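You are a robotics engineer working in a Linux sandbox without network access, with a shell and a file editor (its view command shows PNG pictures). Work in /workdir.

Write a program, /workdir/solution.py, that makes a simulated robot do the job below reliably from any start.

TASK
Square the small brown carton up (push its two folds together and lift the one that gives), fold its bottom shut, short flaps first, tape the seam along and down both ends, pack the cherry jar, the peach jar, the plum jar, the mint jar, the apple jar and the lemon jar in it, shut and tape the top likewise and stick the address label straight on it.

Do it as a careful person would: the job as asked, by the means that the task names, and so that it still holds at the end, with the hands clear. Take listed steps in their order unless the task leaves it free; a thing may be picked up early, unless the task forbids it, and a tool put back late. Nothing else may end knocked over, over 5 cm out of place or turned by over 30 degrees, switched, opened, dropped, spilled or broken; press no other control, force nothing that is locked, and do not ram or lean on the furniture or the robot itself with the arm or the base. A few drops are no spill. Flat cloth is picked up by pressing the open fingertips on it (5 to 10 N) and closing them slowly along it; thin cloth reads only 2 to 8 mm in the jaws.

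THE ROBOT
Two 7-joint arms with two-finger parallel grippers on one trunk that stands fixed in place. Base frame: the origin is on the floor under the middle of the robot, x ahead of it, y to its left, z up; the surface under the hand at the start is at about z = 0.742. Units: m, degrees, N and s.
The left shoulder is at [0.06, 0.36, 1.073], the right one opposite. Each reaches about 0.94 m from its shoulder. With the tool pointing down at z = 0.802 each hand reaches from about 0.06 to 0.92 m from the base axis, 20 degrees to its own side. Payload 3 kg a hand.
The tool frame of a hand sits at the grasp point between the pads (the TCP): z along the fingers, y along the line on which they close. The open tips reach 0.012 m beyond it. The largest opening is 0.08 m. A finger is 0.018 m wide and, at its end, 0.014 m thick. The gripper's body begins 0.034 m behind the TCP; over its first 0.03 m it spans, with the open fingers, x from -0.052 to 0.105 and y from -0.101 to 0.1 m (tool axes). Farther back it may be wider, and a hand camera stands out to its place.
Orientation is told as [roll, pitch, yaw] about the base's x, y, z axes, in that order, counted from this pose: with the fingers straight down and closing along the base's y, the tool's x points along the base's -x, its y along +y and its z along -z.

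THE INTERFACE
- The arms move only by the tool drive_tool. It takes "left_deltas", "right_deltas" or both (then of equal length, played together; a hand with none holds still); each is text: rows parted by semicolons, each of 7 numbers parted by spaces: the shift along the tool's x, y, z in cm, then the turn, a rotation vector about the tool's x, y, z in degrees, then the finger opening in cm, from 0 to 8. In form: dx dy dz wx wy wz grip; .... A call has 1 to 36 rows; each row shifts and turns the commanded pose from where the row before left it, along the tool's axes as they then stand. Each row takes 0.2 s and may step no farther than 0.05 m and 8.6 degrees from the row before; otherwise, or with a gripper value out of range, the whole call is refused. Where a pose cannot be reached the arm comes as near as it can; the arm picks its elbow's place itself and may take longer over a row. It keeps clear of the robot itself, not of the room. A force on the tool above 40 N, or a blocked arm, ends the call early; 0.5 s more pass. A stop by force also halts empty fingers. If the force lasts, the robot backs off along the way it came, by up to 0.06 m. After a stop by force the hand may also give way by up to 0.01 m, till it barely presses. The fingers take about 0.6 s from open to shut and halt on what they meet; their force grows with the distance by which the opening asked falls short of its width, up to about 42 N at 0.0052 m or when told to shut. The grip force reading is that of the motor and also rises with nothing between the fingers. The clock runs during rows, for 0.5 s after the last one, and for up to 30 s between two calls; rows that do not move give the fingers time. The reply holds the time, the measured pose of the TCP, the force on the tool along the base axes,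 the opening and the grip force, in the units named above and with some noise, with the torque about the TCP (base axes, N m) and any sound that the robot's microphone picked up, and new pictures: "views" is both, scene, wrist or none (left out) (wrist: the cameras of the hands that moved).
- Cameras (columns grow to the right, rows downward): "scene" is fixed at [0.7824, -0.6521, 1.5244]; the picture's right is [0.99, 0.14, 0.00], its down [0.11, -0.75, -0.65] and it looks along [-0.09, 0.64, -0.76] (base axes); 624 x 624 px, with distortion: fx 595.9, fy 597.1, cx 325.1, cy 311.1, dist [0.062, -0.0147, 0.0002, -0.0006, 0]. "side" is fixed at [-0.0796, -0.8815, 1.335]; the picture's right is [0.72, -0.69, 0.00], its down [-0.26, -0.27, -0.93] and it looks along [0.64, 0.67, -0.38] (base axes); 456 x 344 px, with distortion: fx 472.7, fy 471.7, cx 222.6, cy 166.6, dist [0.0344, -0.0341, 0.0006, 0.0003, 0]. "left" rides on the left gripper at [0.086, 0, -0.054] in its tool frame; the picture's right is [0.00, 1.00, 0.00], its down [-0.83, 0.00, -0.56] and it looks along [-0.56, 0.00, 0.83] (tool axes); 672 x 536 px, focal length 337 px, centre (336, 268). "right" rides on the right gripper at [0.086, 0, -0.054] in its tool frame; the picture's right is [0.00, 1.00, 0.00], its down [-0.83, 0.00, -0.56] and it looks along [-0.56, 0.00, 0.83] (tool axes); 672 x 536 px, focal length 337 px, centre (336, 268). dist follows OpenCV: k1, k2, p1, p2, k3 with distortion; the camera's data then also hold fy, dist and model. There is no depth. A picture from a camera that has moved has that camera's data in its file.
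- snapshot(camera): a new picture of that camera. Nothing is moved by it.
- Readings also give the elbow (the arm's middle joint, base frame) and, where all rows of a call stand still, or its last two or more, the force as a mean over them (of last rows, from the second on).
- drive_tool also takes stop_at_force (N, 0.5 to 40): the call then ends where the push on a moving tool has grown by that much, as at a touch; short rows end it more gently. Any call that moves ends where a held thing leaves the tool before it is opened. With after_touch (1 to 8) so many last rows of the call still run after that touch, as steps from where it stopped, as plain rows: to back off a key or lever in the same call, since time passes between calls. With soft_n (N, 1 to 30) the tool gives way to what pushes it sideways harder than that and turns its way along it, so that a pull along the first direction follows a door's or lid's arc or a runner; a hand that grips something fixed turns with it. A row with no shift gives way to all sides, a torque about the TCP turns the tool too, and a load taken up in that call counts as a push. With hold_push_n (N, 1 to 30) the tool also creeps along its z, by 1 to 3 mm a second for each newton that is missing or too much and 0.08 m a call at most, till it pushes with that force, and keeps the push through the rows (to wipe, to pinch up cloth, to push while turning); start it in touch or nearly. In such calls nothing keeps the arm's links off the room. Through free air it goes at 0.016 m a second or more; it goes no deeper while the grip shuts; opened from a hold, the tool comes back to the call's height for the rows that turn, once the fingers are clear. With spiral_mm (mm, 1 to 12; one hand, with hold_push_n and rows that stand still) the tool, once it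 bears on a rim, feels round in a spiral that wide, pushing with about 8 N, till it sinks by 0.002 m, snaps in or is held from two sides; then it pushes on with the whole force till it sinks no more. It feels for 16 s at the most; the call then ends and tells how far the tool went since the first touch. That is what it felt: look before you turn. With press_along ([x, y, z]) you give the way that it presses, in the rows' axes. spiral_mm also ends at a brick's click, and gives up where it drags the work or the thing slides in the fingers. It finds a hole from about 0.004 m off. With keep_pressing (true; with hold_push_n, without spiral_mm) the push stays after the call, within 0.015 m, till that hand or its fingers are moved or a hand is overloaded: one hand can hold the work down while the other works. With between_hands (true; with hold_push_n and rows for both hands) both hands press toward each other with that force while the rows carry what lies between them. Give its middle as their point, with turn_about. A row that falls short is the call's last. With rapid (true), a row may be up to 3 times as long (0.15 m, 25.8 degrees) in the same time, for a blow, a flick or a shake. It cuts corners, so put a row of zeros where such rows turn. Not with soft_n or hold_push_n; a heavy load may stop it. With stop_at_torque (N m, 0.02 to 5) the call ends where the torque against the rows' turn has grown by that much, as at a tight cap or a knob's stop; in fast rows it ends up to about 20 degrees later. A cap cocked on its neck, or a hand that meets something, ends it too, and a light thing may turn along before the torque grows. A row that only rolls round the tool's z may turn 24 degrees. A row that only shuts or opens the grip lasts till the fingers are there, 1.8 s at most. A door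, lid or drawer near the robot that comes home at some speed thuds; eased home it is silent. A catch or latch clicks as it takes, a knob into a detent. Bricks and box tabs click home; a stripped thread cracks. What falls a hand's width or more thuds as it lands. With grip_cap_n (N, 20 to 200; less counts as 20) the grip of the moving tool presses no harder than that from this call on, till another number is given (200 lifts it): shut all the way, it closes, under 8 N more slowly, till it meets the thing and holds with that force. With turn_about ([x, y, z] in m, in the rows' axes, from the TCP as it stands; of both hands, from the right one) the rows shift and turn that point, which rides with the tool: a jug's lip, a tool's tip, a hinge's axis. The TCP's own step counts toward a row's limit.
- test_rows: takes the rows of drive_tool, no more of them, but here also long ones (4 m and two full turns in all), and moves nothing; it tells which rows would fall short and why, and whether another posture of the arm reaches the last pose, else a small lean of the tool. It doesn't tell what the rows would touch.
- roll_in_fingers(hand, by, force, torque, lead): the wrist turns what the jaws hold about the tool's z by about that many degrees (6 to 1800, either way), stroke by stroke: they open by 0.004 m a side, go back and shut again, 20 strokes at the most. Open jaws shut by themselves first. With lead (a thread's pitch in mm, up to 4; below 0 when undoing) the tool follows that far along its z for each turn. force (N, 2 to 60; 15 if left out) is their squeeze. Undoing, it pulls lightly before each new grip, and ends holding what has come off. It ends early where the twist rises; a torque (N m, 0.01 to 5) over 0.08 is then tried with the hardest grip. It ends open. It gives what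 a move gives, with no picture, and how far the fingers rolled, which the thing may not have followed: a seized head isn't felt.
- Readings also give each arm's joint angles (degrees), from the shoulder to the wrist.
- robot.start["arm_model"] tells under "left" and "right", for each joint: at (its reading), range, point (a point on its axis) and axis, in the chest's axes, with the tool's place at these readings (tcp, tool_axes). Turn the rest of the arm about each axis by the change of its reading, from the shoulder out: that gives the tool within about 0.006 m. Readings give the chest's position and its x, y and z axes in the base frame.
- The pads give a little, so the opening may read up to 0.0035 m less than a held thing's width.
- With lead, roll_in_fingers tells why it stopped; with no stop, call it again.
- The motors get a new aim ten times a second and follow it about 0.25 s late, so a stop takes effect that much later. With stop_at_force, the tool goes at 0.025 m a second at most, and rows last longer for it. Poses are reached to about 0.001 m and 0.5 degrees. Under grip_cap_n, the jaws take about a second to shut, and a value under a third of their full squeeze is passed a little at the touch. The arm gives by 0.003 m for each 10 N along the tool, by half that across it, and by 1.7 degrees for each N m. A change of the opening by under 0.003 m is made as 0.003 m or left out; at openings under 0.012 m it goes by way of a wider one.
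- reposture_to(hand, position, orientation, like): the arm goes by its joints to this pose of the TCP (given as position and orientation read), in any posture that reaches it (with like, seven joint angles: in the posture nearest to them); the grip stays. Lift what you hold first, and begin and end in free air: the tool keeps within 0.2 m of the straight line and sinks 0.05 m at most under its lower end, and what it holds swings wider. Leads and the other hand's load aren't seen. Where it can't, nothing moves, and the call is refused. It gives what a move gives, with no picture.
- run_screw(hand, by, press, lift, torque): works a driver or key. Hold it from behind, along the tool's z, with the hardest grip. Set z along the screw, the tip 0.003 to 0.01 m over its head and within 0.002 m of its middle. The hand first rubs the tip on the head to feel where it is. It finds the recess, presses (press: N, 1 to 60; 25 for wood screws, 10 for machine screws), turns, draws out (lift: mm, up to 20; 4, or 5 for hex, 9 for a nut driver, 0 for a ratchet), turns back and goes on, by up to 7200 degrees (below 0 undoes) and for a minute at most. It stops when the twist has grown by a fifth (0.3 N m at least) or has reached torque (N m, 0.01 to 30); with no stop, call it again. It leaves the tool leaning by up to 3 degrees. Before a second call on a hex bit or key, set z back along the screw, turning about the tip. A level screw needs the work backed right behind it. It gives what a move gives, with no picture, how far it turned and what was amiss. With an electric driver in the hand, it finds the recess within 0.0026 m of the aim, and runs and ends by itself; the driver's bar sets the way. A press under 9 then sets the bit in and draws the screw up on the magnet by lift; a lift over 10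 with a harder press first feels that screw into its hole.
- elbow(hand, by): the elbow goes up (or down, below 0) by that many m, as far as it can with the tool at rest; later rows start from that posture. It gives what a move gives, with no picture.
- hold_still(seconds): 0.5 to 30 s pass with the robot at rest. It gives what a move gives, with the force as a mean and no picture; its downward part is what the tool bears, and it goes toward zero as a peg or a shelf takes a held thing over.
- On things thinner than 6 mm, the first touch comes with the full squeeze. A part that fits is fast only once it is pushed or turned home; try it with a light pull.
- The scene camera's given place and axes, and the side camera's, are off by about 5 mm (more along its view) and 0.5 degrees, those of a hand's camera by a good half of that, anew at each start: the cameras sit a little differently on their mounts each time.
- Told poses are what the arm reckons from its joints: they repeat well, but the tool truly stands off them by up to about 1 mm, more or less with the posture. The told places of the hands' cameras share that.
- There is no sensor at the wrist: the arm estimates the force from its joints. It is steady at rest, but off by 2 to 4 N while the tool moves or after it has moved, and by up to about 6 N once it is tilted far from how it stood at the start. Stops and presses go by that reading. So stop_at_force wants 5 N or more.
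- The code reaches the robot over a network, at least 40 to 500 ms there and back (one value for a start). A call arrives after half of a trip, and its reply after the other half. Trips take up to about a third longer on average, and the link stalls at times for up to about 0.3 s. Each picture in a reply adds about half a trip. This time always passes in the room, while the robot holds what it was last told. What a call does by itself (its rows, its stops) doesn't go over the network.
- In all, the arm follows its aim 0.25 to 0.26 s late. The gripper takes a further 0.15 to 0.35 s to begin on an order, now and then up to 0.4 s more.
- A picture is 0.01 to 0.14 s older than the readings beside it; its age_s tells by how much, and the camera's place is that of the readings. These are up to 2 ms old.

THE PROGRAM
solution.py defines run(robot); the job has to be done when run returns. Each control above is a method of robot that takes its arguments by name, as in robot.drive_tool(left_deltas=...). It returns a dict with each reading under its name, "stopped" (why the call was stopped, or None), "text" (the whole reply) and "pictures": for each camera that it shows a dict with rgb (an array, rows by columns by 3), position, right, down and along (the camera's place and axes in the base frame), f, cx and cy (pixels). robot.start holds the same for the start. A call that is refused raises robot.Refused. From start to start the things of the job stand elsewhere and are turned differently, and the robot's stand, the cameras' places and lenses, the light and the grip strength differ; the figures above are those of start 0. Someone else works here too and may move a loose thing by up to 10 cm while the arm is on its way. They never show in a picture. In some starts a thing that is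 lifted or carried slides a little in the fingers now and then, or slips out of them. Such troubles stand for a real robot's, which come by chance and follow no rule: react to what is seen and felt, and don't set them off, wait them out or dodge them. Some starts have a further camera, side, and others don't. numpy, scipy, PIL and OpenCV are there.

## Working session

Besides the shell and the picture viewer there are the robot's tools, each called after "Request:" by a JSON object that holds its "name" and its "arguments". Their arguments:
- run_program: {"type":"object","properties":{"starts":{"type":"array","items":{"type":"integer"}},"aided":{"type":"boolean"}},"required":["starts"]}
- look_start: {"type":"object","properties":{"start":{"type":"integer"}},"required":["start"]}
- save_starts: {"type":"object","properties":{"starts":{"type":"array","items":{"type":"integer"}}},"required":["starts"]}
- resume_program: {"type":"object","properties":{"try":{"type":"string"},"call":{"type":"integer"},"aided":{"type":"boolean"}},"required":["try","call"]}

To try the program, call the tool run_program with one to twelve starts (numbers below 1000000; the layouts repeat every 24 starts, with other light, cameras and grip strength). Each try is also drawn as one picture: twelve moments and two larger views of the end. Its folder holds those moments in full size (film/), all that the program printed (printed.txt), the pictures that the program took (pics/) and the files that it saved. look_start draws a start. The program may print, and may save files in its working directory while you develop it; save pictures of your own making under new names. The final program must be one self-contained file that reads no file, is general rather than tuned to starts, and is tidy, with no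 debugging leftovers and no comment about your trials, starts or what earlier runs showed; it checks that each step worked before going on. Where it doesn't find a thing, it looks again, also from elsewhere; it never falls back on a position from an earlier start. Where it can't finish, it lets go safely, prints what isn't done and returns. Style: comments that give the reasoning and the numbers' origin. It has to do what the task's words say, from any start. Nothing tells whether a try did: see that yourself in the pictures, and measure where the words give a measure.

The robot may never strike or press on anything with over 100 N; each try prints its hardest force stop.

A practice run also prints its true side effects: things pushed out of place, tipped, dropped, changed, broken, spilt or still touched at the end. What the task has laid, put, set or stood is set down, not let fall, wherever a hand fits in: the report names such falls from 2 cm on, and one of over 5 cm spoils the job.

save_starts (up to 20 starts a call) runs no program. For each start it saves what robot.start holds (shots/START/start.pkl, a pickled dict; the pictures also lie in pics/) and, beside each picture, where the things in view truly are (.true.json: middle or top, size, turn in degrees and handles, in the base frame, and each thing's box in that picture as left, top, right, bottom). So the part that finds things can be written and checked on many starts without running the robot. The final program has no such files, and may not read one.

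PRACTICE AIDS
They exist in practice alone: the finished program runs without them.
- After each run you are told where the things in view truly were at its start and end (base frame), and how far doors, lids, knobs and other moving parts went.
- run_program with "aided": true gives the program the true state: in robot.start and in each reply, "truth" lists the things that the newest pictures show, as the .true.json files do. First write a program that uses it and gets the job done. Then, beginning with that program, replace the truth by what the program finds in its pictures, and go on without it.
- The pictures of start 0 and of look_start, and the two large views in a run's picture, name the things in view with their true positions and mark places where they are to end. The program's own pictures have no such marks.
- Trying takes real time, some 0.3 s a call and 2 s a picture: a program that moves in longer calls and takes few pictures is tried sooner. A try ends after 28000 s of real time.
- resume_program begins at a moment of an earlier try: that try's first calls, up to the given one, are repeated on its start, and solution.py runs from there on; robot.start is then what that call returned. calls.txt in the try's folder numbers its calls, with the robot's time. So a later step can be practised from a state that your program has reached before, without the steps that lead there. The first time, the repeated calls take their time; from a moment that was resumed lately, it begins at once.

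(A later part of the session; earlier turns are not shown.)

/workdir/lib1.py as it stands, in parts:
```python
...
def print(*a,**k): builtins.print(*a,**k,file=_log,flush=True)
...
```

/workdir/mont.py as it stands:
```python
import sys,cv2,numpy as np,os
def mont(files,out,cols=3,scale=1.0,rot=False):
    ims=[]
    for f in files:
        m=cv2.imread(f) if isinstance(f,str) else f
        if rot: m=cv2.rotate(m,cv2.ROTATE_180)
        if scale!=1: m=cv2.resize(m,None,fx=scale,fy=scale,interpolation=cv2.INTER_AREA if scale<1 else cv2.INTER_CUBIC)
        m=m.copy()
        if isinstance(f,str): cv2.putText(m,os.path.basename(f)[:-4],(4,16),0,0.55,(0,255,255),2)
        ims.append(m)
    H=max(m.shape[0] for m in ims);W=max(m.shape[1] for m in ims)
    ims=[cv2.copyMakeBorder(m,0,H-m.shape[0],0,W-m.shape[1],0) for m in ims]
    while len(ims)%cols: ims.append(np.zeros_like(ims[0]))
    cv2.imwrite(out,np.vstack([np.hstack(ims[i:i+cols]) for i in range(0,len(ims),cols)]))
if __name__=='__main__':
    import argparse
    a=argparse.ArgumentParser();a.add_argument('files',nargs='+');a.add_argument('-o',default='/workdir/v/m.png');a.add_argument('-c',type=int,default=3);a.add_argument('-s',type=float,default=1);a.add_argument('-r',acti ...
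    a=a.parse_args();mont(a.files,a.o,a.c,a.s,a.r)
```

```bash
cd /workdir; for s in 100 106; do echo "#### $s"; W=150 ./D 078_start$s | sed -n '/STEP 5/,$p' | tail -62; done
```

```text
#### 100
== STEP 5 tape the bottom (call 177, t 305)
178 1338 RP F 0,-3,1 g79.9/0 
180 1338 RP F -1,-2,-0 g79.9/0 
  LOC grip_gun:1340 gun_outline .7252 .4571 -10.2 [.011] share 0.81
182 1343  F -2,-2,1 g79.9/0 
  LOC grip_gun:1344 gun_outline .7261 .4584 -10.5 [.012] share 1.00
184 1345  F -0,-2,2 g50.0/0 
185 1346  F 0,-2,2 g50.0/0 
186 1347  F -1,-4,5 g22.0/22 
  HUB [294 280 270 268 250 260 260 260 258 258]
188 1365  F -1,-1,-4 g22.0/22 K0 ROL -0.8,-0.2,-1.1 T0.14 
189 1366  F -1,-3,-4 g22.0/21 K0 ROL -0.2,-0.3,-0.5 T0.08 
190 1367  F -4,-1,-5 g22.0/22 K0 ROL 1.8,-0.1,0.3 T0.15 
  HUB [292 282 270 268 264 260 262 264 266 266]
192 1389  F -4,-2,-7 g22.0/22 K0 ROL 0.4,0.1,-0.2 T0.21 
193 1389  F -2,-2,-6 g22.0/22 K0 ROL -0.5,-0.0,-0.3 T0.12 
194 1415  F -4,-2,-6 g22.0/22 K0 ROL -0.4,0.1,-1.1 T0.14 
195 1415  F -8,-2,-6 g22.0/22 K0 ROL -2.8,-0.8,-1.0 T0.64 
196 1415  F -8,-3,-6 g22.0/22 K0 ROL -4.9,-1.8,-1.9 T0.72 
197 1415  F -8,-3,-6 g22.3/22 K0 ROL -4.4,-1.8,-2.0 T0.82 
198 1415  F -8,-4,-6 g22.3/22 K0 ROL -4.3,-1.9,-2.1 T0.83 
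199 1389  F -9,-4,-5 g28.8/22 K-17 ROL -6.4,-1.0,-1.1 T0.88 
200 1389  F -8,-4,-7 g28.8/22 K-17 ROL -7.0,-1.2,-1.5 T0.96 
201 1389  F -9,-3,-7 g28.8/22 K-17 ROL -7.2,-1.4,-1.6 T0.96 heard: rip 
202 1389  F -8,-4,-7 g28.8/22 K-17 ROL -7.0,-1.0,-1.4 T0.96 heard: rip 
203 1389  F -7,-4,-7 g28.8/22 K-17 ROL -7.0,-1.2,-1.8 T1.11 
204 1389  F -4,-2,-7 g22.0/22 K0 ROL 0.7,0.2,0.2 T0.23 
205 1389  F -3,-2,-8 g22.0/22 K0 ROL 0.7,0.6,0.3 T0.03 heard: rip 
206 1442  F -3,-2,0 g22.0/22 K0 ROL 1.4,1.0,1.7 T0.07 
207 1442  F -3,-2,3 g22.0/22 K0 ROL 1.5,0.7,3.3 T0.07 
208 1389  F -4,-4,4 g22.0/22 K0 ROL -1.7,0.1,3.4 T0.29 heard: rip 
209 1394  |r .636,-.051,.932 lag -0.3,-0.1,0.6 F -2,-1,-1 g79.6/0 
210 1395  |r .637,-.052,.926 lag -0.0,-0.2,8.1 F -6,-1,16 g79.6/0 
211 1389  F -4,-1,-3 g22.0/22 K0 ROL -0.9,1.4,1.2 T0.51 heard: rip, rip, rip, rip 
212 1389  F -5,-3,-8 g22.0/21 K0 ROL 2.0,0.5,-1.1 T0.08 heard: rip 
213 1389  F -4,-2,-6 g22.0/22 K0 ROL 1.0,0.4,0.3 T-0.02 
214 1415  F -3,-2,-5 g22.0/22 K0 ROL -0.3,1.5,1.2 T0.09 
215 1415  F -1,-2,-8 g22.3/21 K0 ROL 1.0,1.9,0.5 T-0.14 
216 1415  F -1,-1,-8 g23.0/22 K0 ROL 1.6,1.5,0.4 T-0.34 
217 1415  F -0,-1,-8 g23.4/22 K0 ROL 1.6,1.0,0.1 T-0.38 
218 1415  F -2,-1,-6 g24.1/22 K0 ROL 1.6,1.6,-0.3 T-0.45 
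219 1415  F 0,-1,-6 g24.5/22 K0 ROL 1.4,1.7,-0.3 T-0.45 
220 1415  F 0,-2,-7 g24.8/22 K0 ROL 2.4,1.6,-0.4 T-0.46 
== TROUBLE nothing is felt where the carton should be ['tape:1484', 'lay_strip:1450', 'roll_on_wall:1415', 'press:600']
     .6155 .0145 .8630 psi 17.1 
222 1685  F -4,-1,-7 g24.8/22 K0 ROL -2.3,-0.0,1.5 T0.09 
223 1379  F -2,-3,-8 g24.8/22 K0 ROL -2.4,0.1,1.6 T0.14 
224 1380  F -4,-2,-9 g24.5/22 K0 ROL -289.6,-178.2,-32.2 T0.16 left hand out of reach, approached as far as the arm can: row 4 (row 4: joint 1 at its 
225 1691  F -4,-2,-7 g23.8/22 K0 ROL 0.7,0.9,234.2 T0.02 heard: snap STOP stopped in row 9 (left hand): the force on the tool changed by as much as wa
226 1694  F -3,-1,-3 g35.6/0 K0 ROL -0.6,-0.7,0.2 T0.36 
227 1695  F -3,-2,-4 g35.6/0 K0 ROL -0.1,-0.5,-0.3 T0.32 STOP stopped in row 3 (right hand): the force on the tool passed its limit at 40 N (the readi
228 1694  |r .637,-.051,.926 lag -0.1,0.0,0.9 F -1,0,-0 g79.6/0 heard: thud 
229 1695  |r .637,-.052,1.050 lag 0.6,-0.9,0.4 F -2,2,-2 g79.6/0 
#### 106
179 1347  F -1,-1,4 g22.0/30 
  HUB [304 292 282 276 270 266 254 402 244 246]
181 1365  F -3,-1,-4 g22.0/30 K0 ROL -0.8,0.6,0.1 T0.15 
182 1366  F -1,-0,1 g0.0/24 K0 ROL -0.1,1.0,-27.1 T0.12 STOP stopped in row 5 (left hand): the held thing left the tool; the commanded pose is now the
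183 1373  F -2,-1,0 g80.0/0 
184 1338 RP F -2,-1,0 g80.0/0 
186 1338 RP F -1,-1,0 g80.0/0 
  LOC grip_gun:1340 gun_outline .6267 .4396 4.0 [.013] share 0.62
188 1338 RP F -1,-1,1 g80.0/0 
190 1338 RP F -1,-2,0 g80.0/0 
  LOC grip_gun:1340 gun_outline .6257 .4387 4.0 [.012] share 0.84
192 1343  F -3,-0,0 g80.0/0 
  LOC grip_gun:1344 gun_outline .6275 .4381 4.0 [.012] share 1.00
194 1345  F -3,-1,2 g50.0/0 
195 1346  F -3,-1,2 g50.0/0 
196 1347  F -2,-1,2 g22.0/30 
  HUB [304 292 280 276 272 264 250 404 246 248]
198 1365  F -2,-1,-5 g22.0/30 K0 ROL -1.0,0.4,0.3 T0.06 
199 1366  F -2,0,-4 g22.0/30 K0 ROL -1.1,0.2,0.6 T0.12 
200 1367  F -2,-2,-4 g22.0/30 K0 ROL 0.1,0.1,0.8 T0.20 
  HUB [304 290 280 274 270 266 262 254 252 256]
202 1389  F -2,-1,-4 g22.0/30 K0 ROL -1.0,0.8,1.2 T0.31 
203 1389  F -3,-1,-5 g22.0/30 K0 ROL 0.0,0.2,0.6 T0.21 
204 1415  F -2,-1,-4 g22.0/30 K0 ROL -0.2,0.5,0.8 T0.21 
205 1415  F -4,-3,-6 g22.0/30 K0 ROL -2.4,0.6,0.4 T0.48 
206 1415  F -6,-4,-6 g22.0/30 K0 ROL -5.0,0.0,-0.7 T0.85 
207 1415  F -6,-4,-6 g22.0/30 K0 ROL -5.6,-0.2,-0.8 T0.90 
208 1389  F -8,-3,-5 g22.8/30 K-4 ROL -7.9,-0.2,-1.8 T1.10 
209 1389  F -7,-2,-7 g22.8/30 K-4 ROL -6.8,0.1,-1.5 T0.95 
210 1389  F -5,-3,-5 g22.8/30 K-4 ROL -5.9,-0.4,-0.9 T0.87 heard: rip 
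211 1389  F -4,-3,-7 g22.8/30 K-4 ROL -6.2,0.2,-1.3 T0.95 
212 1389  F -6,-3,-7 g22.8/30 K-4 ROL -6.0,0.1,-0.9 T0.79 heard: rip 
213 1389  F -1,0,-5 g22.0/30 K0 ROL -0.6,0.7,0.7 T0.31 
214 1389  F -2,-1,-6 g22.0/30 K0 ROL -0.7,0.1,0.3 T0.08 
215 1442  F -3,-2,-2 g22.0/30 K0 ROL -0.8,-0.3,1.1 T0.30 
216 1442  F -3,-2,4 g22.0/29 K0 ROL -1.1,-0.2,3.1 T0.33 heard: rip 
217 1389  F -2,-1,4 g22.0/30 K0 ROL -1.9,0.3,3.2 T0.35 heard: rip 
218 1394  |r .647,-.056,.941 lag -1.4,1.4,9.6 F -1,-1,1 g80.0/0 
219 1395  |r .648,-.056,.927 lag -0.7,1.2,9.4 F -2,-0,1 g80.0/0 
220 1389  F -2,-0,-2 g22.0/30 K0 ROL -1.5,0.8,2.1 T0.68 heard: rip, rip, rip, rip 
221 1389  F -2,-2,-5 g22.0/30 K0 ROL 0.2,0.8,-0.1 T0.15 heard: rip 
222 1389  F -1,-2,-5 g22.0/30 K0 ROL 0.1,0.3,0.5 T-0.04 
223 1415  F 0,-2,-5 g22.0/30 K0 ROL 0.3,0.8,-0.0 T0.09 
224 1415  F -2,-1,-5 g22.0/30 K0 ROL 0.1,0.7,0.6 T-0.02 
225 1415  F -2,-1,-6 g22.0/30 K0 ROL 0.2,1.2,0.2 T0.05 
226 1415  F -0,-1,-5 g22.0/30 K0 ROL 0.0,1.2,0.5 T0.14 
227 1415  F -0,0,-5 g22.0/30 K0 ROL -0.2,1.1,0.8 T0.15 
228 1415  F -1,-1,-4 g22.0/30 K0 ROL -0.3,1.7,0.8 T-0.05 
229 1415  F -1,-1,-3 g22.0/30 K0 ROL 0.1,0.8,0.4 T0.03 
== TROUBLE nothing is felt where the carton should be ['tape:1484', 'lay_strip:1450', 'roll_on_wall:1415', 'press:600']
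     .6060 .0010 .8630 psi 23.4 
231 1685  F -2,-2,-5 g22.0/30 K0 ROL -0.9,0.7,-0.1 T0.03 
232 1379  F -2,-1,-6 g22.0/30 K0 ROL -0.2,0.6,-0.5 T-0.04 
233 1380  F -3,-0,-3 g22.0/30 K0 ROL -0.9,-0.4,-4.7 T0.24 heard: snap 
234 1381  F -2,-0,-2 g22.0/30 K0 ROL -2.2,-0.2,-0.1 T0.22 
235 1382  F -3,-1,1 g22.0/30 K0 ROL -1.7,-0.3,0.6 T-0.13 
236 1383  F -3,-0,2 g50.0/0 K0 ROL -1.9,-0.4,0.5 T-0.11 
237 1385  F -2,-1,0 g50.0/0 
238 1694  F -2,-1,1 g61.9/0 
239 1695  F -2,-1,0 g61.9/0 
240 1694  |r .648,-.055,.927 lag -0.1,-0.2,0.0 F -1,1,1 g80.0/0 
241 1695  |r .648,-.055,1.051 lag 0.5,-0.2,0.6 F -1,-0,1 g80.0/0 
```

```bash
cd /workdir; for s in 103 101 107; do echo "#### $s"; grep -n "STEP" runs/078_start$s/log.txt | tail -1; done; echo; sed -n '/STEP 5/,$p' runs/078_start103/log.txt | grep -v "^    cherr" | sed -E "s/0\.([0-9]{3})/.\1/g" | cut -c1-210 | (head -14; echo ...; tail -22)
```

```text
#### 103
201:== STEP 5 tape the bottom (call 192, t 331)
#### 101
453:== STEP 10 tape the top (call 439, t 745)
#### 107
200:== STEP 5 tape the bottom (call 191, t 346)

== STEP 5 tape the bottom (call 192, t 331)
193 grip_gun:1338 RP |l .774,.429,.981 lag 0.1,-0.5,-0.4 F 0,0,0 g80.0/0 q-7,35,2,81,-1,64,-93 
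195 grip_gun:1338 RP |l .782,.480,.981 lag -0.3,-0.0,-0.5 F -1,-1,-1 g80.0/0 q-35,44,37,75,-27,69,-175 
  LOC grip_gun:1340 gun_outline .7328 .4767 2.1 [.011] share 0.86
197 grip_gun:1343  |l .783,.478,.840 lag -0.2,-0.2,0.1 F -0,-0,0 g80.0/0 q-37,48,30,94,-37,29,-166 
  LOC grip_gun:1344 gun_outline .7336 .4779 1.8 [.011] share 1.00
199 grip_gun:1345  |l .783,.478,.766 lag 0.0,-0.3,0.3 F -0,-0,1 g50.1/0 q-33,57,26,90,-41,24,-164 
200 grip_gun:1346  |l .783,.478,.760 lag -0.2,-0.1,0.0 F 0,-1,0 g50.1/0 q-33,57,25,90,-41,24,-164 
201 grip_gun:1347  |l .782,.479,.760 lag -0.5,0.1,0.0 F 0,-2,-0 g22.0/28 q-33,57,25,90,-41,24,-164 
  HUB [274 282 280 278 274 268 260 400 248 244]
203 fetch_gun:1365  |l .782,.478,.779 lag -0.6,-0.4,-0.5 F -0,0,-3 g22.0/27 q-34,55,27,91,-40,26,-164 K0 ROL -0.8,-0.6,-2.4 T0.31 
204 fetch_gun:1366  |l .783,.479,.930 lag -0.1,0.3,0.5 F -1,-0,-3 g22.0/28 q-41,40,36,96,-32,37,-169 K0 ROL -0.2,-0.1,0.6 T0.21 
205 fetch_gun:1367  |l .451,.032,1.154 lag -0.1,0.4,0.2 F -1,-0,-3 g22.0/28 q-25,-42,50,150,118,63,-110 K0 ROL 1.2,0.0,0.4 T-0.34 
  HUB [290 284 280 276 272 268 266 258 254 248]
...
```

```bash
cd /workdir; sed -n '/STEP 10/,$p' runs/078_start101/log.txt | grep -v "^    cherr" | sed -E "s/0\.([0-9]{3})/.\1/g; s/ q[-0-9,]+//g" | cut -c1-170 | head -70
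```

```text
== STEP 10 tape the top (call 439, t 745)
440 grip_gun:1338 RP |l .805,.287,.981 lag 0.2,0.3,0.4 F -1,0,-0 g79.9/0 
442 grip_gun:1338 RP |l .810,.338,.981 lag 0.1,0.6,0.2 F 1,0,-0 g79.9/0 
  LOC grip_gun:1340 gun_outline .7593 .3286 5.6 [.011] share 0.84
444 grip_gun:1343  |l .809,.334,.840 lag -0.4,0.3,-0.2 F 0,1,0 g79.9/0 
  LOC grip_gun:1344 gun_outline .7598 .3300 5.1 [.012] share 1.00
446 grip_gun:1345  |l .809,.334,.766 lag -0.3,0.0,0.3 F -0,-1,-0 g50.0/0 
447 grip_gun:1346  |l .809,.334,.760 lag -0.2,0.2,0.5 F 0,-1,0 g50.0/0 
448 grip_gun:1347  |l .809,.334,.761 lag -0.2,0.1,0.6 F -0,-1,-0 g22.0/35 
  HUB [292 282 274 274 266 260 254 396 234 230]
450 fetch_gun:1365  |l .808,.334,.780 lag -0.9,0.3,-0.1 F 0,1,-6 g22.0/35 K0 ROL -0.4,1.1,-1.4 T0.38 
451 fetch_gun:1366  |l .808,.334,.931 lag -0.7,0.4,0.6 F 1,0,-5 g22.0/34 K0 ROL -0.2,1.3,1.0 T0.36 
452 fetch_gun:1367  |l .713,.304,1.018 lag 270.0,277.5,-61.7 F -1,0,-1 g0.0/27 K0 ROL 487.0,57.7,76.9 T-0.04 STOP stopped in row 4 (left hand): the held thing left the to
453 fetch_gun:1373  |l .712,.304,1.018 lag -0.5,-0.4,0.1 F -1,0,-1 g79.9/0 
454 grip_gun:1338 RP |l .805,.284,.981 lag 0.8,0.1,-0.1 F -0,1,0 g79.9/0 
456 grip_gun:1338 RP |l .810,.335,.980 lag -0.0,-0.0,-0.6 F -0,1,0 g79.9/0 
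  LOC grip_gun:1340 gun_outline .6630 .2367 -0.8 [.012] share 0.49
458 grip_gun:1338 RP |l .662,.187,.981 lag -0.0,0.1,0.3 F 1,1,-1 g79.9/0 
460 grip_gun:1338 RP |l .674,.237,.981 lag 0.8,0.5,-0.3 F 0,0,-2 g79.9/0 
  LOC grip_gun:1340 gun_outline .6629 .2265 2.9 [.014] share 0.29
462 grip_gun:1338 RP |l .723,.186,.981 lag 0.2,-0.1,-0.5 F -0,1,-1 g79.9/0 
464 grip_gun:1338 RP |l .733,.236,.981 lag 0.3,0.2,-0.4 F 0,0,-0 g79.9/0 
  LOC grip_gun:1340 gun_outline .6637 .2287 1.8 [.014] share 0.44
466 grip_gun:1343  |l .713,.231,.840 lag -0.3,0.5,-0.4 F 1,1,-1 g79.9/0 
  LOC grip_gun:1344 gun_outline .6643 .2244 3.7 [.011] share 0.63
468 grip_gun:1345  |l .716,.233,.769 lag 2.4,3.1,3.1 F 3,6,6 g50.0/0 
469 grip_gun:1346  |l .717,.233,.765 lag 3.2,2.8,4.6 F 6,6,7 g50.0/0 
470 grip_gun:1347  |l .717,.234,.764 lag 3.2,3.2,4.1 F 7,5,6 g0.0/27 
471 grip_gun:1351  |l .714,.231,.960 lag -0.1,0.2,0.3 F 1,1,-2 g50.4/0 
472 grip_gun:1338 RP |l .687,.176,.981 lag -0.3,0.2,0.2 F -0,2,-0 g50.4/0 
474 grip_gun:1338 RP |l .694,.227,.980 lag 0.2,0.5,-0.7 F -1,0,-1 g50.4/0 
  LOC grip_gun:1340 gun_outline .6628 .2284 2.0 [.012] share 0.31
476 grip_gun:1338 RP |l .708,.177,.981 lag 0.2,0.3,0.1 F -1,2,-0 g50.4/0 
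478 grip_gun:1338 RP |l .714,.228,.981 lag -0.1,-0.0,0.1 F 0,-1,0 g50.4/0 
  LOC grip_gun:1340 gun_outline .6635 .2269 2.5 [.011] share 0.38
== TROUBLE the tape gun cannot be picked up ['tape:1483', 'fetch_gun:1362', 'grip_gun:1352']
    TRUTH box .6145 .0275 .7890 psi 24.0 age 46 ctn [.647, -.046, .789] y-154.0 t90 lewa 90 lebo 90 leto 90 frto 89 bawa 90 rito 90 bato 89
481 let_go:1694  |l .715,.228,.981 lag 0.5,-0.1,-0.6 F 0,-0,0 g62.5/0 
482 let_go:1695  |l .714,.228,1.050 lag 0.0,0.5,0.3 F -0,0,-0 g62.5/0 
483 let_go:1694  |r .635,.030,.854 lag 0.0,0.0,0.0 F -4,-1,7 g79.9/0 
484 let_go:1695  |r .635,.029,1.047 lag 0.1,-0.3,-3.2 F -1,-2,-1 g79.9/0 
```

```bash
cd /workdir; sed -n '/STEP 5/,$p' runs/078_start103/log.txt | grep -v "^    cherr" | sed -E "s/0\.([0-9]{3})/.\1/g; s/^([0-9]+) [a-z_]*:?/\1 /" | cut -c1-250 | tail -24;  echo; echo "### 107"; sed -n '/STEP 5/,$p' runs/078_start107/log.txt | grep -v "^    cherr" | sed -E "s/0\.([0-9]{3})/.\1/g; s/ q[-0-9,]+//g; s/^([0-9]+) [a-z_]*:?/\1 /" | cut -c1-170 | head -90
```

```text
233 1415  |l .859,.109,1.036 lag 1.7,2.8,0.3 F 3,3,-2 g22.2/28 q-150,-66,129,59,126,92,-54 K0 ROL 4.6,2.0,-1.5 T-1.17 
234 1389  |l .859,.110,1.037 lag 1.8,3.3,0.6 F 3,2,-2 g24.6/28 q-152,-66,131,57,126,94,-48 K7 ROL 6.0,1.6,-2.3 T-1.44 heard: rip 
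235 1389  |l .860,.110,1.026 lag 1.5,2.6,0.6 F 4,2,-2 g24.6/28 q-152,-68,131,56,127,94,-48 K7 ROL 5.1,1.8,-1.9 T-1.19 
236 1389  |l .860,.109,1.016 lag 1.5,2.1,1.4 F 2,2,-1 g24.6/27 q-152,-68,131,56,127,93,-48 K7 ROL 4.7,1.2,-0.9 T-1.33 
237 1389  |l .860,.110,1.005 lag 1.2,2.8,0.6 F 4,2,-2 g24.6/28 q-152,-69,132,56,128,93,-49 K7 ROL 4.7,1.9,-1.7 T-1.21 heard: rip 
238 1389  |l .860,.110,.995 lag 1.6,2.8,0.7 F 4,1,-2 g24.6/28 q-153,-70,132,56,128,93,-50 K7 ROL 5.2,1.8,-1.8 T-1.17 
239 1389  |l .846,.104,1.004 lag 0.4,2.0,-0.5 F 3,1,-3 g24.6/28 q-148,-66,130,64,126,93,-57 K7 ROL 2.7,1.7,-1.6 T-1.00 
240 1389  |l .838,.100,1.011 lag 0.9,1.8,0.3 F 2,1,-2 g24.6/28 q-146,-63,130,68,124,92,-61 K7 ROL 1.7,0.8,0.1 T-0.88 heard: snap 
241 1389  |l .801,.085,1.133 lag 0.6,1.0,0.6 F -0,-0,-3 g24.1/28 q-132,-49,120,81,118,89,-72 K7 ROL -0.1,1.3,1.0 T-0.52 
242 1389  |l .609,.117,1.177 lag 0.3,0.9,0.7 F -2,0,-3 g22.0/28 q-69,-25,72,127,104,76,-106 K7 ROL 0.3,0.2,0.6 T-0.33 
243 1379  |l .609,.116,1.176 lag -0.0,0.8,-0.0 F -2,0,-2 g22.0/28 q-69,-25,72,127,105,76,-106 K7 ROL 0.0,0.3,-0.1 T-0.34 
244 1380  |l .781,.479,.931 lag 1.0,0.2,0.9 F 0,-0,-4 g22.0/28 q-162,-38,148,96,35,38,-209 K7 ROL 0.8,-0.5,1.2 T0.33 
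245 1381  |l .781,.477,.886 lag 0.9,-1.5,105.7 F 0,0,-4 g22.0/28 q-164,-42,151,96,36,34,-209 K7 ROL 1.3,-0.5,104.5 T0.37 left hand out of reach, approached as far as the arm can: row 4 (row 4: joint 1, 7 at its end (1 is at the shoulder); short by .0
== TROUBLE left hand out of reach, approached as far as the arm can: row 4 (row 4: joint 1, 7 at its end (1 is at the sho ['tape:1485', 'put_gun_back:1381', 'go:559', 'together:583', 'note:556']
    TRUTH box .6270 .0255 .8630 psi 21.8 age 0 ctn [.655, -.046, .863] y22.0 t90 riwa 90 ribo 90 babo 90 lebo 90 lewa 90 frbo 90 frto 3
247 1685  |l .763,.481,.886 lag 0.5,-1.0,1.7 F -1,-0,-4 g22.0/28 q-164,-39,151,100,35,32,-209 K7 ROL 0.9,0.0,0.3 T0.12 
248 1379  |l .762,.481,1.080 lag -0.1,-0.7,0.2 F -1,0,-4 g22.0/28 q-151,-28,133,93,28,53,-204 K7 ROL -0.4,-0.7,-0.9 T0.33 
249 1380  |l .780,.480,.930 lag -0.1,1.3,0.5 F -0,0,-4 g22.0/28 q-161,-39,147,96,36,37,-209 K7 ROL 0.2,1.1,1.0 T0.32 
250 1381  |l .780,.477,.879 lag 0.2,-1.3,99.4 F -1,-0,-4 g22.0/28 q-164,-43,151,96,36,33,-209 K7 ROL 1.1,0.5,97.7 T0.17 left hand out of reach, approached as far as the arm can: row 4 (row 4: joint 1, 7 at its end (1 is at the shoulder); short by .00
251 1691  |l .781,.475,.851 lag 0.4,-1.7,79.0 F -0,0,-4 g22.0/28 q-164,-46,152,95,38,31,-209 K7 ROL 0.9,-0.3,77.5 T0.35 left hand out of reach, approached as far as the arm can: row 4 (row 4: joint 1, 7 at its end (1 is at the shoulder); short by .01
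252 1694  |l .782,.475,.851 lag 1.0,-0.1,0.2 F -1,-0,1 g34.1/0 q-164,-46,152,95,37,31,-208 K7 ROL 0.9,-0.5,-0.2 T0.09 heard: thud 
253 1695  |l .782,.474,1.049 lag 0.8,-1.5,-0.6 F -0,1,0 g34.1/0 q-151,-34,133,90,32,52,-203 K7 ROL 0.2,-1.7,-1.0 T0.00 
254 1694  |r .651,-.038,.925 lag 0.2,-0.3,0.0 F -0,-0,17 g80.0/0 q-7,38,33,98,24,53,-107 
255 1695  |r .650,-.038,1.043 lag -0.6,-0.5,-7.3 F 3,1,-1 g80.0/0 q-9,28,35,94,25,64,-101 

### 107
== STEP 5 tape the bottom (call 191, t 346)
192 1338 RP |l .717,.422,.981 lag 0.4,-0.3,0.4 F -0,0,1 g79.8/0 
194 1338 RP |l .718,.472,.982 lag -0.6,-1.2,0.8 F -1,2,-0 g79.8/0 
  LOC grip_gun:1340 gun_outline .6694 .4637 9.7 [.011] share 0.83
196 1343  |l .719,.472,.840 lag -0.1,0.1,0.1 F -1,2,1 g79.8/0 
  LOC grip_gun:1344 gun_outline .6706 .4649 9.3 [.012] share 1.00
198 1345  |l .719,.472,.768 lag 0.7,0.1,2.5 F -0,2,5 g49.7/0 
199 1346  |l .721,.473,.767 lag 2.1,0.7,6.7 F -1,2,12 g49.7/0 
200 1347  |l .720,.473,.767 lag 1.6,0.8,6.9 F -1,2,11 g22.0/27 
  HUB [290 284 274 268 262 256 244 398 230 374]
202 1365  |l .719,.472,.779 lag -0.1,-0.1,-0.6 F -1,1,-5 g22.0/28 K0 ROL 0.2,0.7,-1.8 T0.22 
203 1366  |l .719,.472,.930 lag 0.1,-0.0,0.4 F -2,1,-4 g22.0/27 K0 ROL 0.4,0.9,0.4 T0.01 
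204 1367  |l .439,.044,1.154 lag -0.2,0.9,0.1 F -0,3,-4 g22.0/27 K0 ROL 2.1,1.6,0.5 T-0.23 
  HUB [278 268 258 248 238 230 220 210 204 198]
206 1379  |l .439,.043,1.154 lag 0.4,-0.2,0.4 F -1,2,-4 g22.0/27 K0 ROL 0.3,-0.9,0.4 T-0.27 
207 1380  |l .718,.472,.930 lag -0.3,-0.4,-0.2 F -1,2,-4 g22.0/27 K0 ROL -0.6,-0.9,-0.6 T0.29 
208 1381  |l .718,.472,.781 lag -1.0,-0.5,1.4 F 0,2,-1 g22.0/27 K0 ROL -1.4,-0.6,4.0 T-0.14 
209 1382  |l .719,.472,.768 lag 0.0,-0.1,7.7 F -2,2,10 g22.0/27 K0 ROL -0.4,-0.8,9.0 T-0.19 
210 1383  |l .718,.472,.768 lag -0.5,0.1,7.9 F -1,2,1 g50.0/0 K0 ROL -0.9,-0.8,9.2 T-0.10 
211 1385  |l .719,.472,.961 lag 0.0,-0.1,0.6 F -2,2,3 g50.0/0 
212 1338 RP |l .719,.422,.981 lag 1.1,-0.2,0.2 F -2,1,0 g50.0/0 
214 1338 RP |l .720,.473,.981 lag 0.3,0.4,-0.3 F -3,0,1 g50.0/0 
  LOC grip_gun:1340 gun_outline .6680 .4623 9.0 [.011] share 0.83
216 1343  |l .718,.470,.840 lag 0.4,-0.6,-0.3 F -1,1,0 g80.0/0 
  LOC grip_gun:1344 gun_outline .6692 .4635 8.7 [.012] share 1.00
218 1345  |l .719,.470,.768 lag 1.1,-0.1,2.2 F -2,3,5 g50.0/0 
219 1346  |l .719,.471,.766 lag 1.7,0.6,6.5 F -1,2,14 g50.0/0 
220 1347  |l .720,.470,.767 lag 2.4,0.1,6.8 F 0,2,14 g22.1/27 
  HUB [292 284 276 270 264 260 248 394 230 404]
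222 1365  |l .718,.470,.779 lag 0.1,-0.5,-0.5 F 0,2,-3 g22.0/27 K0 ROL -0.2,-0.9,-1.0 T0.26 
223 1366  |l .718,.470,.930 lag 0.3,-0.3,0.1 F -1,1,-3 g22.0/27 K0 ROL 0.1,-0.7,-0.5 T0.07 
224 1367  |l .439,.042,1.153 lag 0.0,-0.3,-0.7 F -2,5,-3 g22.0/27 K0 ROL 0.9,-0.3,-0.5 T-0.24 
  HUB [282 270 260 252 244 234 226 216 210 200]
226 1379  |l .439,.042,1.153 lag 0.3,-0.3,-0.6 F -2,4,-3 g22.0/27 K0 ROL -0.0,-0.1,-0.6 T-0.19 
227 1380  |l .717,.470,.930 lag -0.1,0.3,0.0 F -1,1,-3 g22.0/27 K0 ROL 0.3,1.0,-2.6 T0.28 
228 1381  |l .717,.471,.782 lag -0.6,0.5,1.6 F -1,4,-1 g22.0/27 K0 ROL -0.5,1.1,5.1 T-0.17 
229 1382  |l .718,.471,.767 lag 0.1,0.6,7.5 F -2,2,10 g22.0/27 K0 ROL 0.2,0.7,8.7 T-0.36 
230 1383  |l .717,.471,.768 lag -0.5,0.7,7.9 F -2,2,0 g50.0/0 K0 ROL -0.3,1.0,8.8 T-0.16 
231 1385  |l .716,.470,.961 lag -1.5,0.2,0.9 F -1,2,1 g50.0/0 
232 1338 RP |l .717,.420,.981 lag 0.5,0.0,-0.3 F -2,2,0 g50.0/0 
234 1338 RP |l .719,.471,.981 lag 0.4,-0.1,-0.5 F -1,-0,1 g50.0/0 
  LOC grip_gun:1340 gun_outline .6663 .4613 8.6 [.011] share 0.83
236 1343  |l .716,.469,.840 lag 0.1,-0.0,-0.3 F 0,2,0 g80.0/0 
  LOC grip_gun:1344 gun_outline .6670 .4625 8.2 [.012] share 1.00
238 1345  |l .716,.469,.768 lag 0.7,0.5,2.3 F -1,3,5 g50.0/0 
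239 1346  |l .718,.469,.767 lag 1.9,0.3,6.6 F -2,3,13 g50.0/0 
240 1347  |l .717,.469,.767 lag 1.6,0.5,7.0 F 0,1,13 g22.0/27 
  HUB [296 286 278 272 266 260 252 398 232 388]
242 1365  |l .715,.468,.780 lag -0.3,-1.0,-0.1 F -1,1,-5 g22.0/27 K0 ROL -0.6,-0.9,-1.0 T0.12 
243 1366  |l .716,.468,.930 lag 0.1,-0.9,0.5 F -1,3,-5 g22.0/27 K0 ROL -0.2,-0.9,-0.0 T0.31 
244 1367  |l .439,.042,1.153 lag -0.2,-0.4,0.0 F -2,3,-5 g22.0/27 K0 ROL 1.6,0.5,0.4 T-0.22 
  HUB [282 268 260 250 240 232 222 214 204 200]
246 1379  |l .439,.042,1.153 lag 0.3,-0.4,0.0 F -2,3,-4 g22.0/27 K0 ROL 1.1,0.3,0.2 T-0.09 
247 1380  |l .717,.468,.930 lag 1.1,-0.3,0.2 F -1,1,-2 g22.0/27 K0 ROL 1.0,-0.8,-1.3 T0.27 
248 1381  |l .717,.468,.781 lag 0.8,-0.6,0.9 F 1,1,-2 g22.0/27 K0 ROL 0.4,-0.4,4.4 T-0.07 
249 1382  |l .718,.469,.768 lag 2.3,-0.2,7.6 F -2,-0,12 g22.0/27 K0 ROL 1.8,-1.3,10.1 T-0.14 
250 1383  |l .718,.469,.767 lag 2.3,0.2,7.3 F -1,1,2 g50.0/0 K0 ROL 1.8,-1.3,10.0 T-0.10 
251 1385  |l .715,.467,.961 lag -0.5,-1.3,0.6 F -1,2,-0 g50.0/0 
252 1338 RP |l .714,.419,.981 lag 0.2,-0.1,-0.1 F -1,2,0 g50.0/0 
254 1338 RP |l .717,.469,.981 lag 0.7,-0.2,-0.4 F -0,1,1 g50.0/0 
  LOC grip_gun:1340 gun_outline .6679 .4594 8.2 [.011] share 0.82
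256 1343  |l .718,.467,.840 lag 0.5,0.6,-0.5 F -1,1,0 g80.0/0 
  LOC grip_gun:1344 gun_outline .6688 .4607 7.9 [.012] share 1.00
258 1345  |l .719,.466,.769 lag 1.3,-0.6,3.4 F -1,2,0 g50.0/0 STOP stopped in row 5 (left hand): the force on the tool passed its limit at 40 N (the readings are from aft
== TROUBLE stopped in row 5 (left hand): the force on the tool passed its limit at 40 N (the readings are from after the  ['tape:1483', 'fetch_gun:1362', 'grip_gun:1345',
    TRUTH box .6130 .0305 .8630 psi 18.9 age 4 ctn [.637, -.042, .863] y18.0 t90 lebo 90 frbo 87 ribo 90 babo 87 riwa 90 bawa 90
260 1694  |l .719,.466,.770 lag -0.2,0.4,0.3 F -1,2,-0 g62.0/0 
261 1695  |l .719,.467,1.050 lag 0.5,1.4,-0.4 F -0,1,1 g62.0/0 
262 1694  |r .639,.036,.928 lag 0.1,-0.4,0.0 F -2,-2,4 g80.0/0 
263 1695  |r .639,.036,1.046 lag 0.0,-0.8,-3.7 F -0,-0,-4 g80.0/0 
```

```bash
cd /workdir; ls runs/078_start101 runs/078_start101/film; ls runs/078_start101/pics | tail -12; cat runs/078_start101/printed.txt | tail; grep -l "left the tool" runs/*/log.txt | while read f; do echo $f $(grep "left the tool" $f | grep -v TROUBLE | cut -c1-60 | tr '\n' ';'); done; cat v/f.py
```

```text
runs/078_start101:
calls.txt
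ck0.pkl
ck1.pkl
ck10.pkl
ck2.pkl
ck3.pkl
ck4.pkl
ck5.pkl
ck6.pkl
ck7.pkl
ck8.pkl
ck9.pkl
film
film.png
hist.pkl
log.txt
pics
printed.txt
solution.py

runs/078_start101/film:
00_0s.png
01_42s.png
02_88s.png
03_153s.png
04_236s.png
05_298s.png
06_404s.png
07_469s.png
08_535s.png
09_685s.png
10_746s.png
11_816s.png
512_left.json
512_left.png
518_left.json
518_left.png
520_left.json
520_left.png
522_left.json
522_left.png
524_left.json
524_left.png
525_scene.json
525_scene.png
runs/052_start7/log.txt 76 take_jar:971 |r 0.900,-0.192,0.822 lag -0.2,-0.1,-0.5 F ;
runs/058_start17/log.txt 50 swing_to:963 |l 0.656,0.300,0.878 lag 67.0,-20.6,-1.5 F ;
runs/078_start101/log.txt 452 fetch_gun:1367 |l 0.713,0.304,1.018 lag 270.0,277.5,-61;
runs/078_start106/log.txt 182 fetch_gun:1366 |l 0.693,0.468,0.903 lag -0.6,0.8,-26.8 ;
runs/078_start96/log.txt 367 pack_jar:1573 |l 0.651,0.393,0.892 lag -0.3,0.5,-39.5 F;
runs/078_start97/log.txt 52 set_aside:1141 |l 0.719,0.382,0.844 lag -0.6,0.1,-36.4 F;91 set_aside:1141 |r 0.901,-0.146,0.880 lag 0.9,0.5,-0.1 F ;
runs/078_start98/log.txt 295 pack_jar:1573 |r 0.661,-0.288,0.927 lag -0.4,-0.9,-4.9 ;306 pack_jar:1573 |r 0.684,-0.326,0.933 lag -0.2,-0.3,0.8 F;
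import sys,glob,cv2,numpy as np
sys.path.insert(0,'/workdir')
from mont import mont
ims=[]
for a in sys.argv[2:]:
    run,_,k=a.partition(':')
    f=sorted(glob.glob(f'/workdir/runs/{run}/pics/*'+(k or 'scene')+'*.png'))[-1]
    ims.append(cv2.imread(f)); print(f)
mont(ims,'/workdir/v/m.png',cols=int(sys.argv[1]),scale=1,rot=False)
```

```bash
cd /workdir; python3 - <<'E'
import cv2,sys
from mont import mont
d='runs/078_start101/pics/'
import glob
fs=sorted(glob.glob(d+'*'))
print([f.split('/')[-1] for f in fs if f.endswith('png')][-14:])
ims=[cv2.imread(d+n) for n in ['525_scene.png','524_left.png']]
mont(ims,'v/m.png',cols=2,scale=1,rot=False)
E
tail -3 runs/078_start101/calls.txt | cut -c1-300; grep -n "left the tool" runs/078_start101/calls.txt runs/078_start106/calls.txt | cut -c1-600; tail -8 runs/078_start101/log.txt | cut -c1-400
```

```text
['489_left.png', '493_left.png', '499_left.png', '501_left.png', '503_left.png', '505_left.png', '507_left.png', '509_left.png', '512_left.png', '518_left.png', '520_left.png', '522_left.png', '524_left.png', '525_scene.png']
482 811.6 s drive_tool
483 812.9 s drive_tool
484 816.2 s drive_tool
  LOC grip_gun:1340 gun_outline 0.6635 0.2269 2.5 [0.011] share 0.38
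== TROUBLE the tape gun cannot be picked up ['tape:1483', 'fetch_gun:1362', 'grip_gun:1352']
    TRUTH box 0.6145 0.0275 0.7890 psi 24.0 age 46 ctn [0.647, -0.046, 0.789] y-154.0 t90 lewa 90 lebo 90 leto 90 frto 89 bawa 90 rito 90 bato 89
    cherr 0.623,-0.002,0.773 peach 0.600,0.049,0.773 plum  0.637,0.091,0.777 mint  0.662,0.032,0.777 apple 0.589,-0.043,0.777 lemon 0.561,0.015,0.777 addre 0.783,-0.394,0.817 y-91.0 t0 red t 0.772,0.131,0.771 y70.0 t0
481 let_go:1694  |l 0.715,0.228,0.981 lag 0.5,-0.1,-0.6 F 0,-0,0 g62.5/0 q2,26,11,97,-6,58,-162 
482 let_go:1695  |l 0.714,0.228,1.050 lag 0.0,0.5,0.3 F -0,0,-0 g62.5/0 q2,22,11,92,-5,66,-162 
483 let_go:1694  |r 0.635,0.030,0.854 lag 0.0,0.0,0.0 F -4,-1,7 g79.9/0 q-6,70,52,67,-11,78,-112 
484 let_go:1695  |r 0.635,0.029,1.047 lag 0.1,-0.3,-3.2 F -1,-2,-1 g79.9/0 q-6,57,58,61,-5,93,-105 
```

View /workdir/v/m.png

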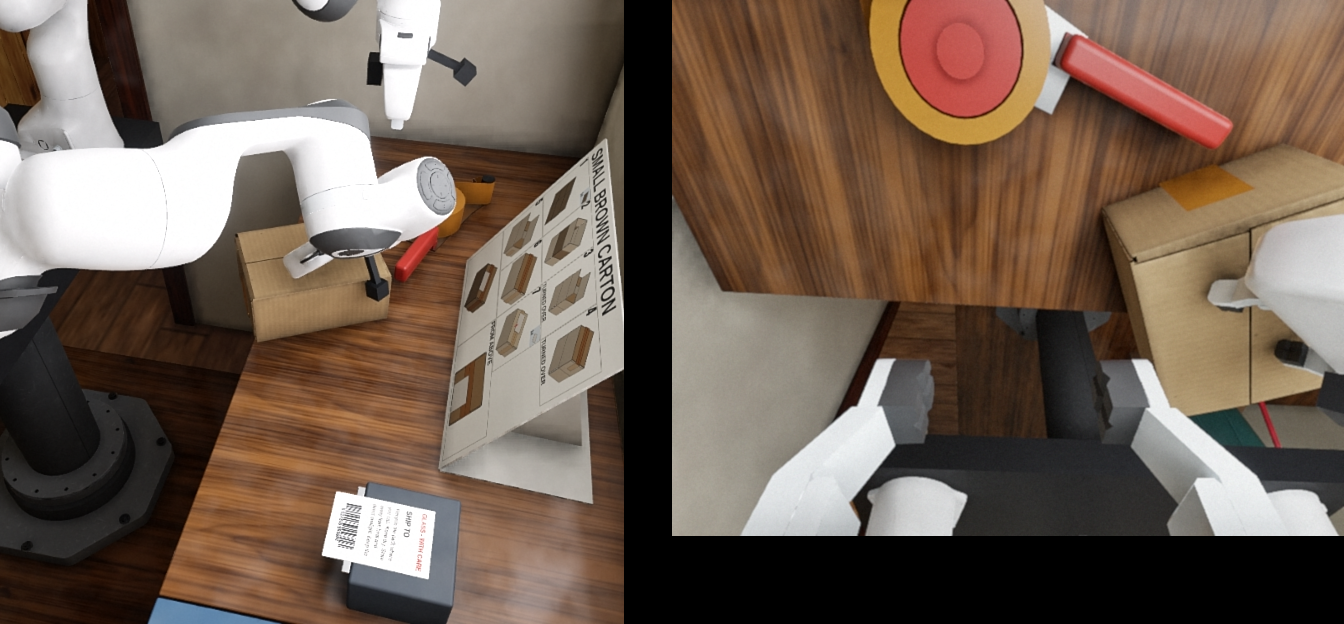

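```bash
cd /workdir; sed -E "s/0\.([0-9]{3})/.\1/g; s/ q[-0-9,]+//g; s/ F [-0-9,]+//g" runs/078_start102/log.txt | grep -v "swing_to\|survey" | cut -c1-420 | grep -v "take_jar\|set_aside:11[45][^0]" | head -40
```

```text
== STEP 0 find the things (call 0, t 0)
      TRUTH box .6600 .1035 .7480 psi -75.1 age 0 ctn [.641, .176, .744] y-75.0 t0 lebo 0 frbo 0 lewa 2 ribo -0 babo 0 riwa 2 leto 0
  LOC read_room:944 lying_outline .6604 .1036 15.0 [] share 0.64
      TRUTH box .6600 .1035 .7480 psi -75.1 age 0 ctn [.641, .176, .744] y-75.0 t0 lewa 2 ribo -0 riwa 2 leto 0 frto 0
  LOC read_room:945 gun_outline .6789 .5164 8.4 [.019] share 0.71
  LOC read_room:947 label_outline .7382 -.2347 6.9 [] share 0.99
  LOC read_room:948 leaflet_outline .8809 .1201 0.1 [] share 0.87
    TRUTH box .6600 .1035 .7480 psi -75.1 age 0 ctn [.641, .176, .744] y-75.0 t0 lewa 2 ribo -0 riwa 2 leto 0 frto 0
    cherr .636,.385,.770 peach .712,.369,.770 plum  .844,.391,.770 mint  .880,-.159,.770 apple .773,-.122,.770 lemon .632,-.213,.770 addre .737,-.235,.817 y-83.0 t0 red t .680,.516,.771 y9.0 t0
    room .544 -.29468068105434103 .6857449510526812 work [ .612  0.04  20.   ] mounts [-.0015  .0004 -.002  -.1508  .1736 -.2658] [-.0004  .0015 -.0008 -.3955  .0442 -.0185] jars che [.6361 .3856] pea [.712  .3695] plu [.8445 .3911] min [ .8817 -.1581] app [ .7743 -.1219] lem [ .6339 -.2129]
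== STEP 1 square the carton up (call 13, t 9)
14 withdraw:905  |r .700,-.187,1.040 lag 0.0,-0.7,0.5 g80.1/0 
15 withdraw:907 RP |r .520,-.340,1.070 lag -0.4,-0.2,-0.3 g80.1/0 
  JARS che -0.4,0.5 pea -0.7,0.5
  JARS che -0.3,-0.1 pea -0.5,0.6
42 withdraw:905  |l .589,.556,.979 lag 0.2,0.3,-0.6 g63.8/0 
43 withdraw:907 RP |l .520,.419,1.070 lag 0.2,-0.7,0.0 g63.8/0 
  JARS app 0.8,0.7
  JARS min 1.6,0.8
== TROUBLE no room for the mint jar ['square_up:1157', 'clear_the_table:1054', 'carry:1063', 'set_aside:1138', 'free_spot:1087']
    TRUTH box .6600 .1035 .7480 psi -75.1 age 20 ctn [.641, .176, .744] y-75.0 t0 ribo -0 riwa 2 bawa 178 bato 0 rito -0
    cherr .640,.416,.770 peach .590,.555,.770 plum  .844,.391,.770 mint  .880,-.157,.789 apple .788,-.106,.770 lemon .632,-.213,.770 addre .737,-.235,.817 y-83.0 t0 red t .680,.516,.771 y9.0 t0
65 let_go:1691  |r .882,-.158,.790 lag 0.4,-0.5,18.4 g45.9/45 STOP stopped in row 4 (right hand): the force on the tool changed by as much as was asked; the commanded pose now lies on the row's line, as far along as the tool got
66 let_go:1694  |l .520,.420,1.070 lag -0.2,0.0,0.1 g75.7/0 
67 let_go:1695  |l .520,.420,1.070 lag -0.2,0.0,0.1 g75.7/0 
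68 let_go:1694  |r .882,-.158,.790 lag -0.1,0.3,0.0 g58.0/0 
69 let_go:1695  |r .883,-.158,1.049 lag 0.9,0.0,-1.3 g58.0/0 
```

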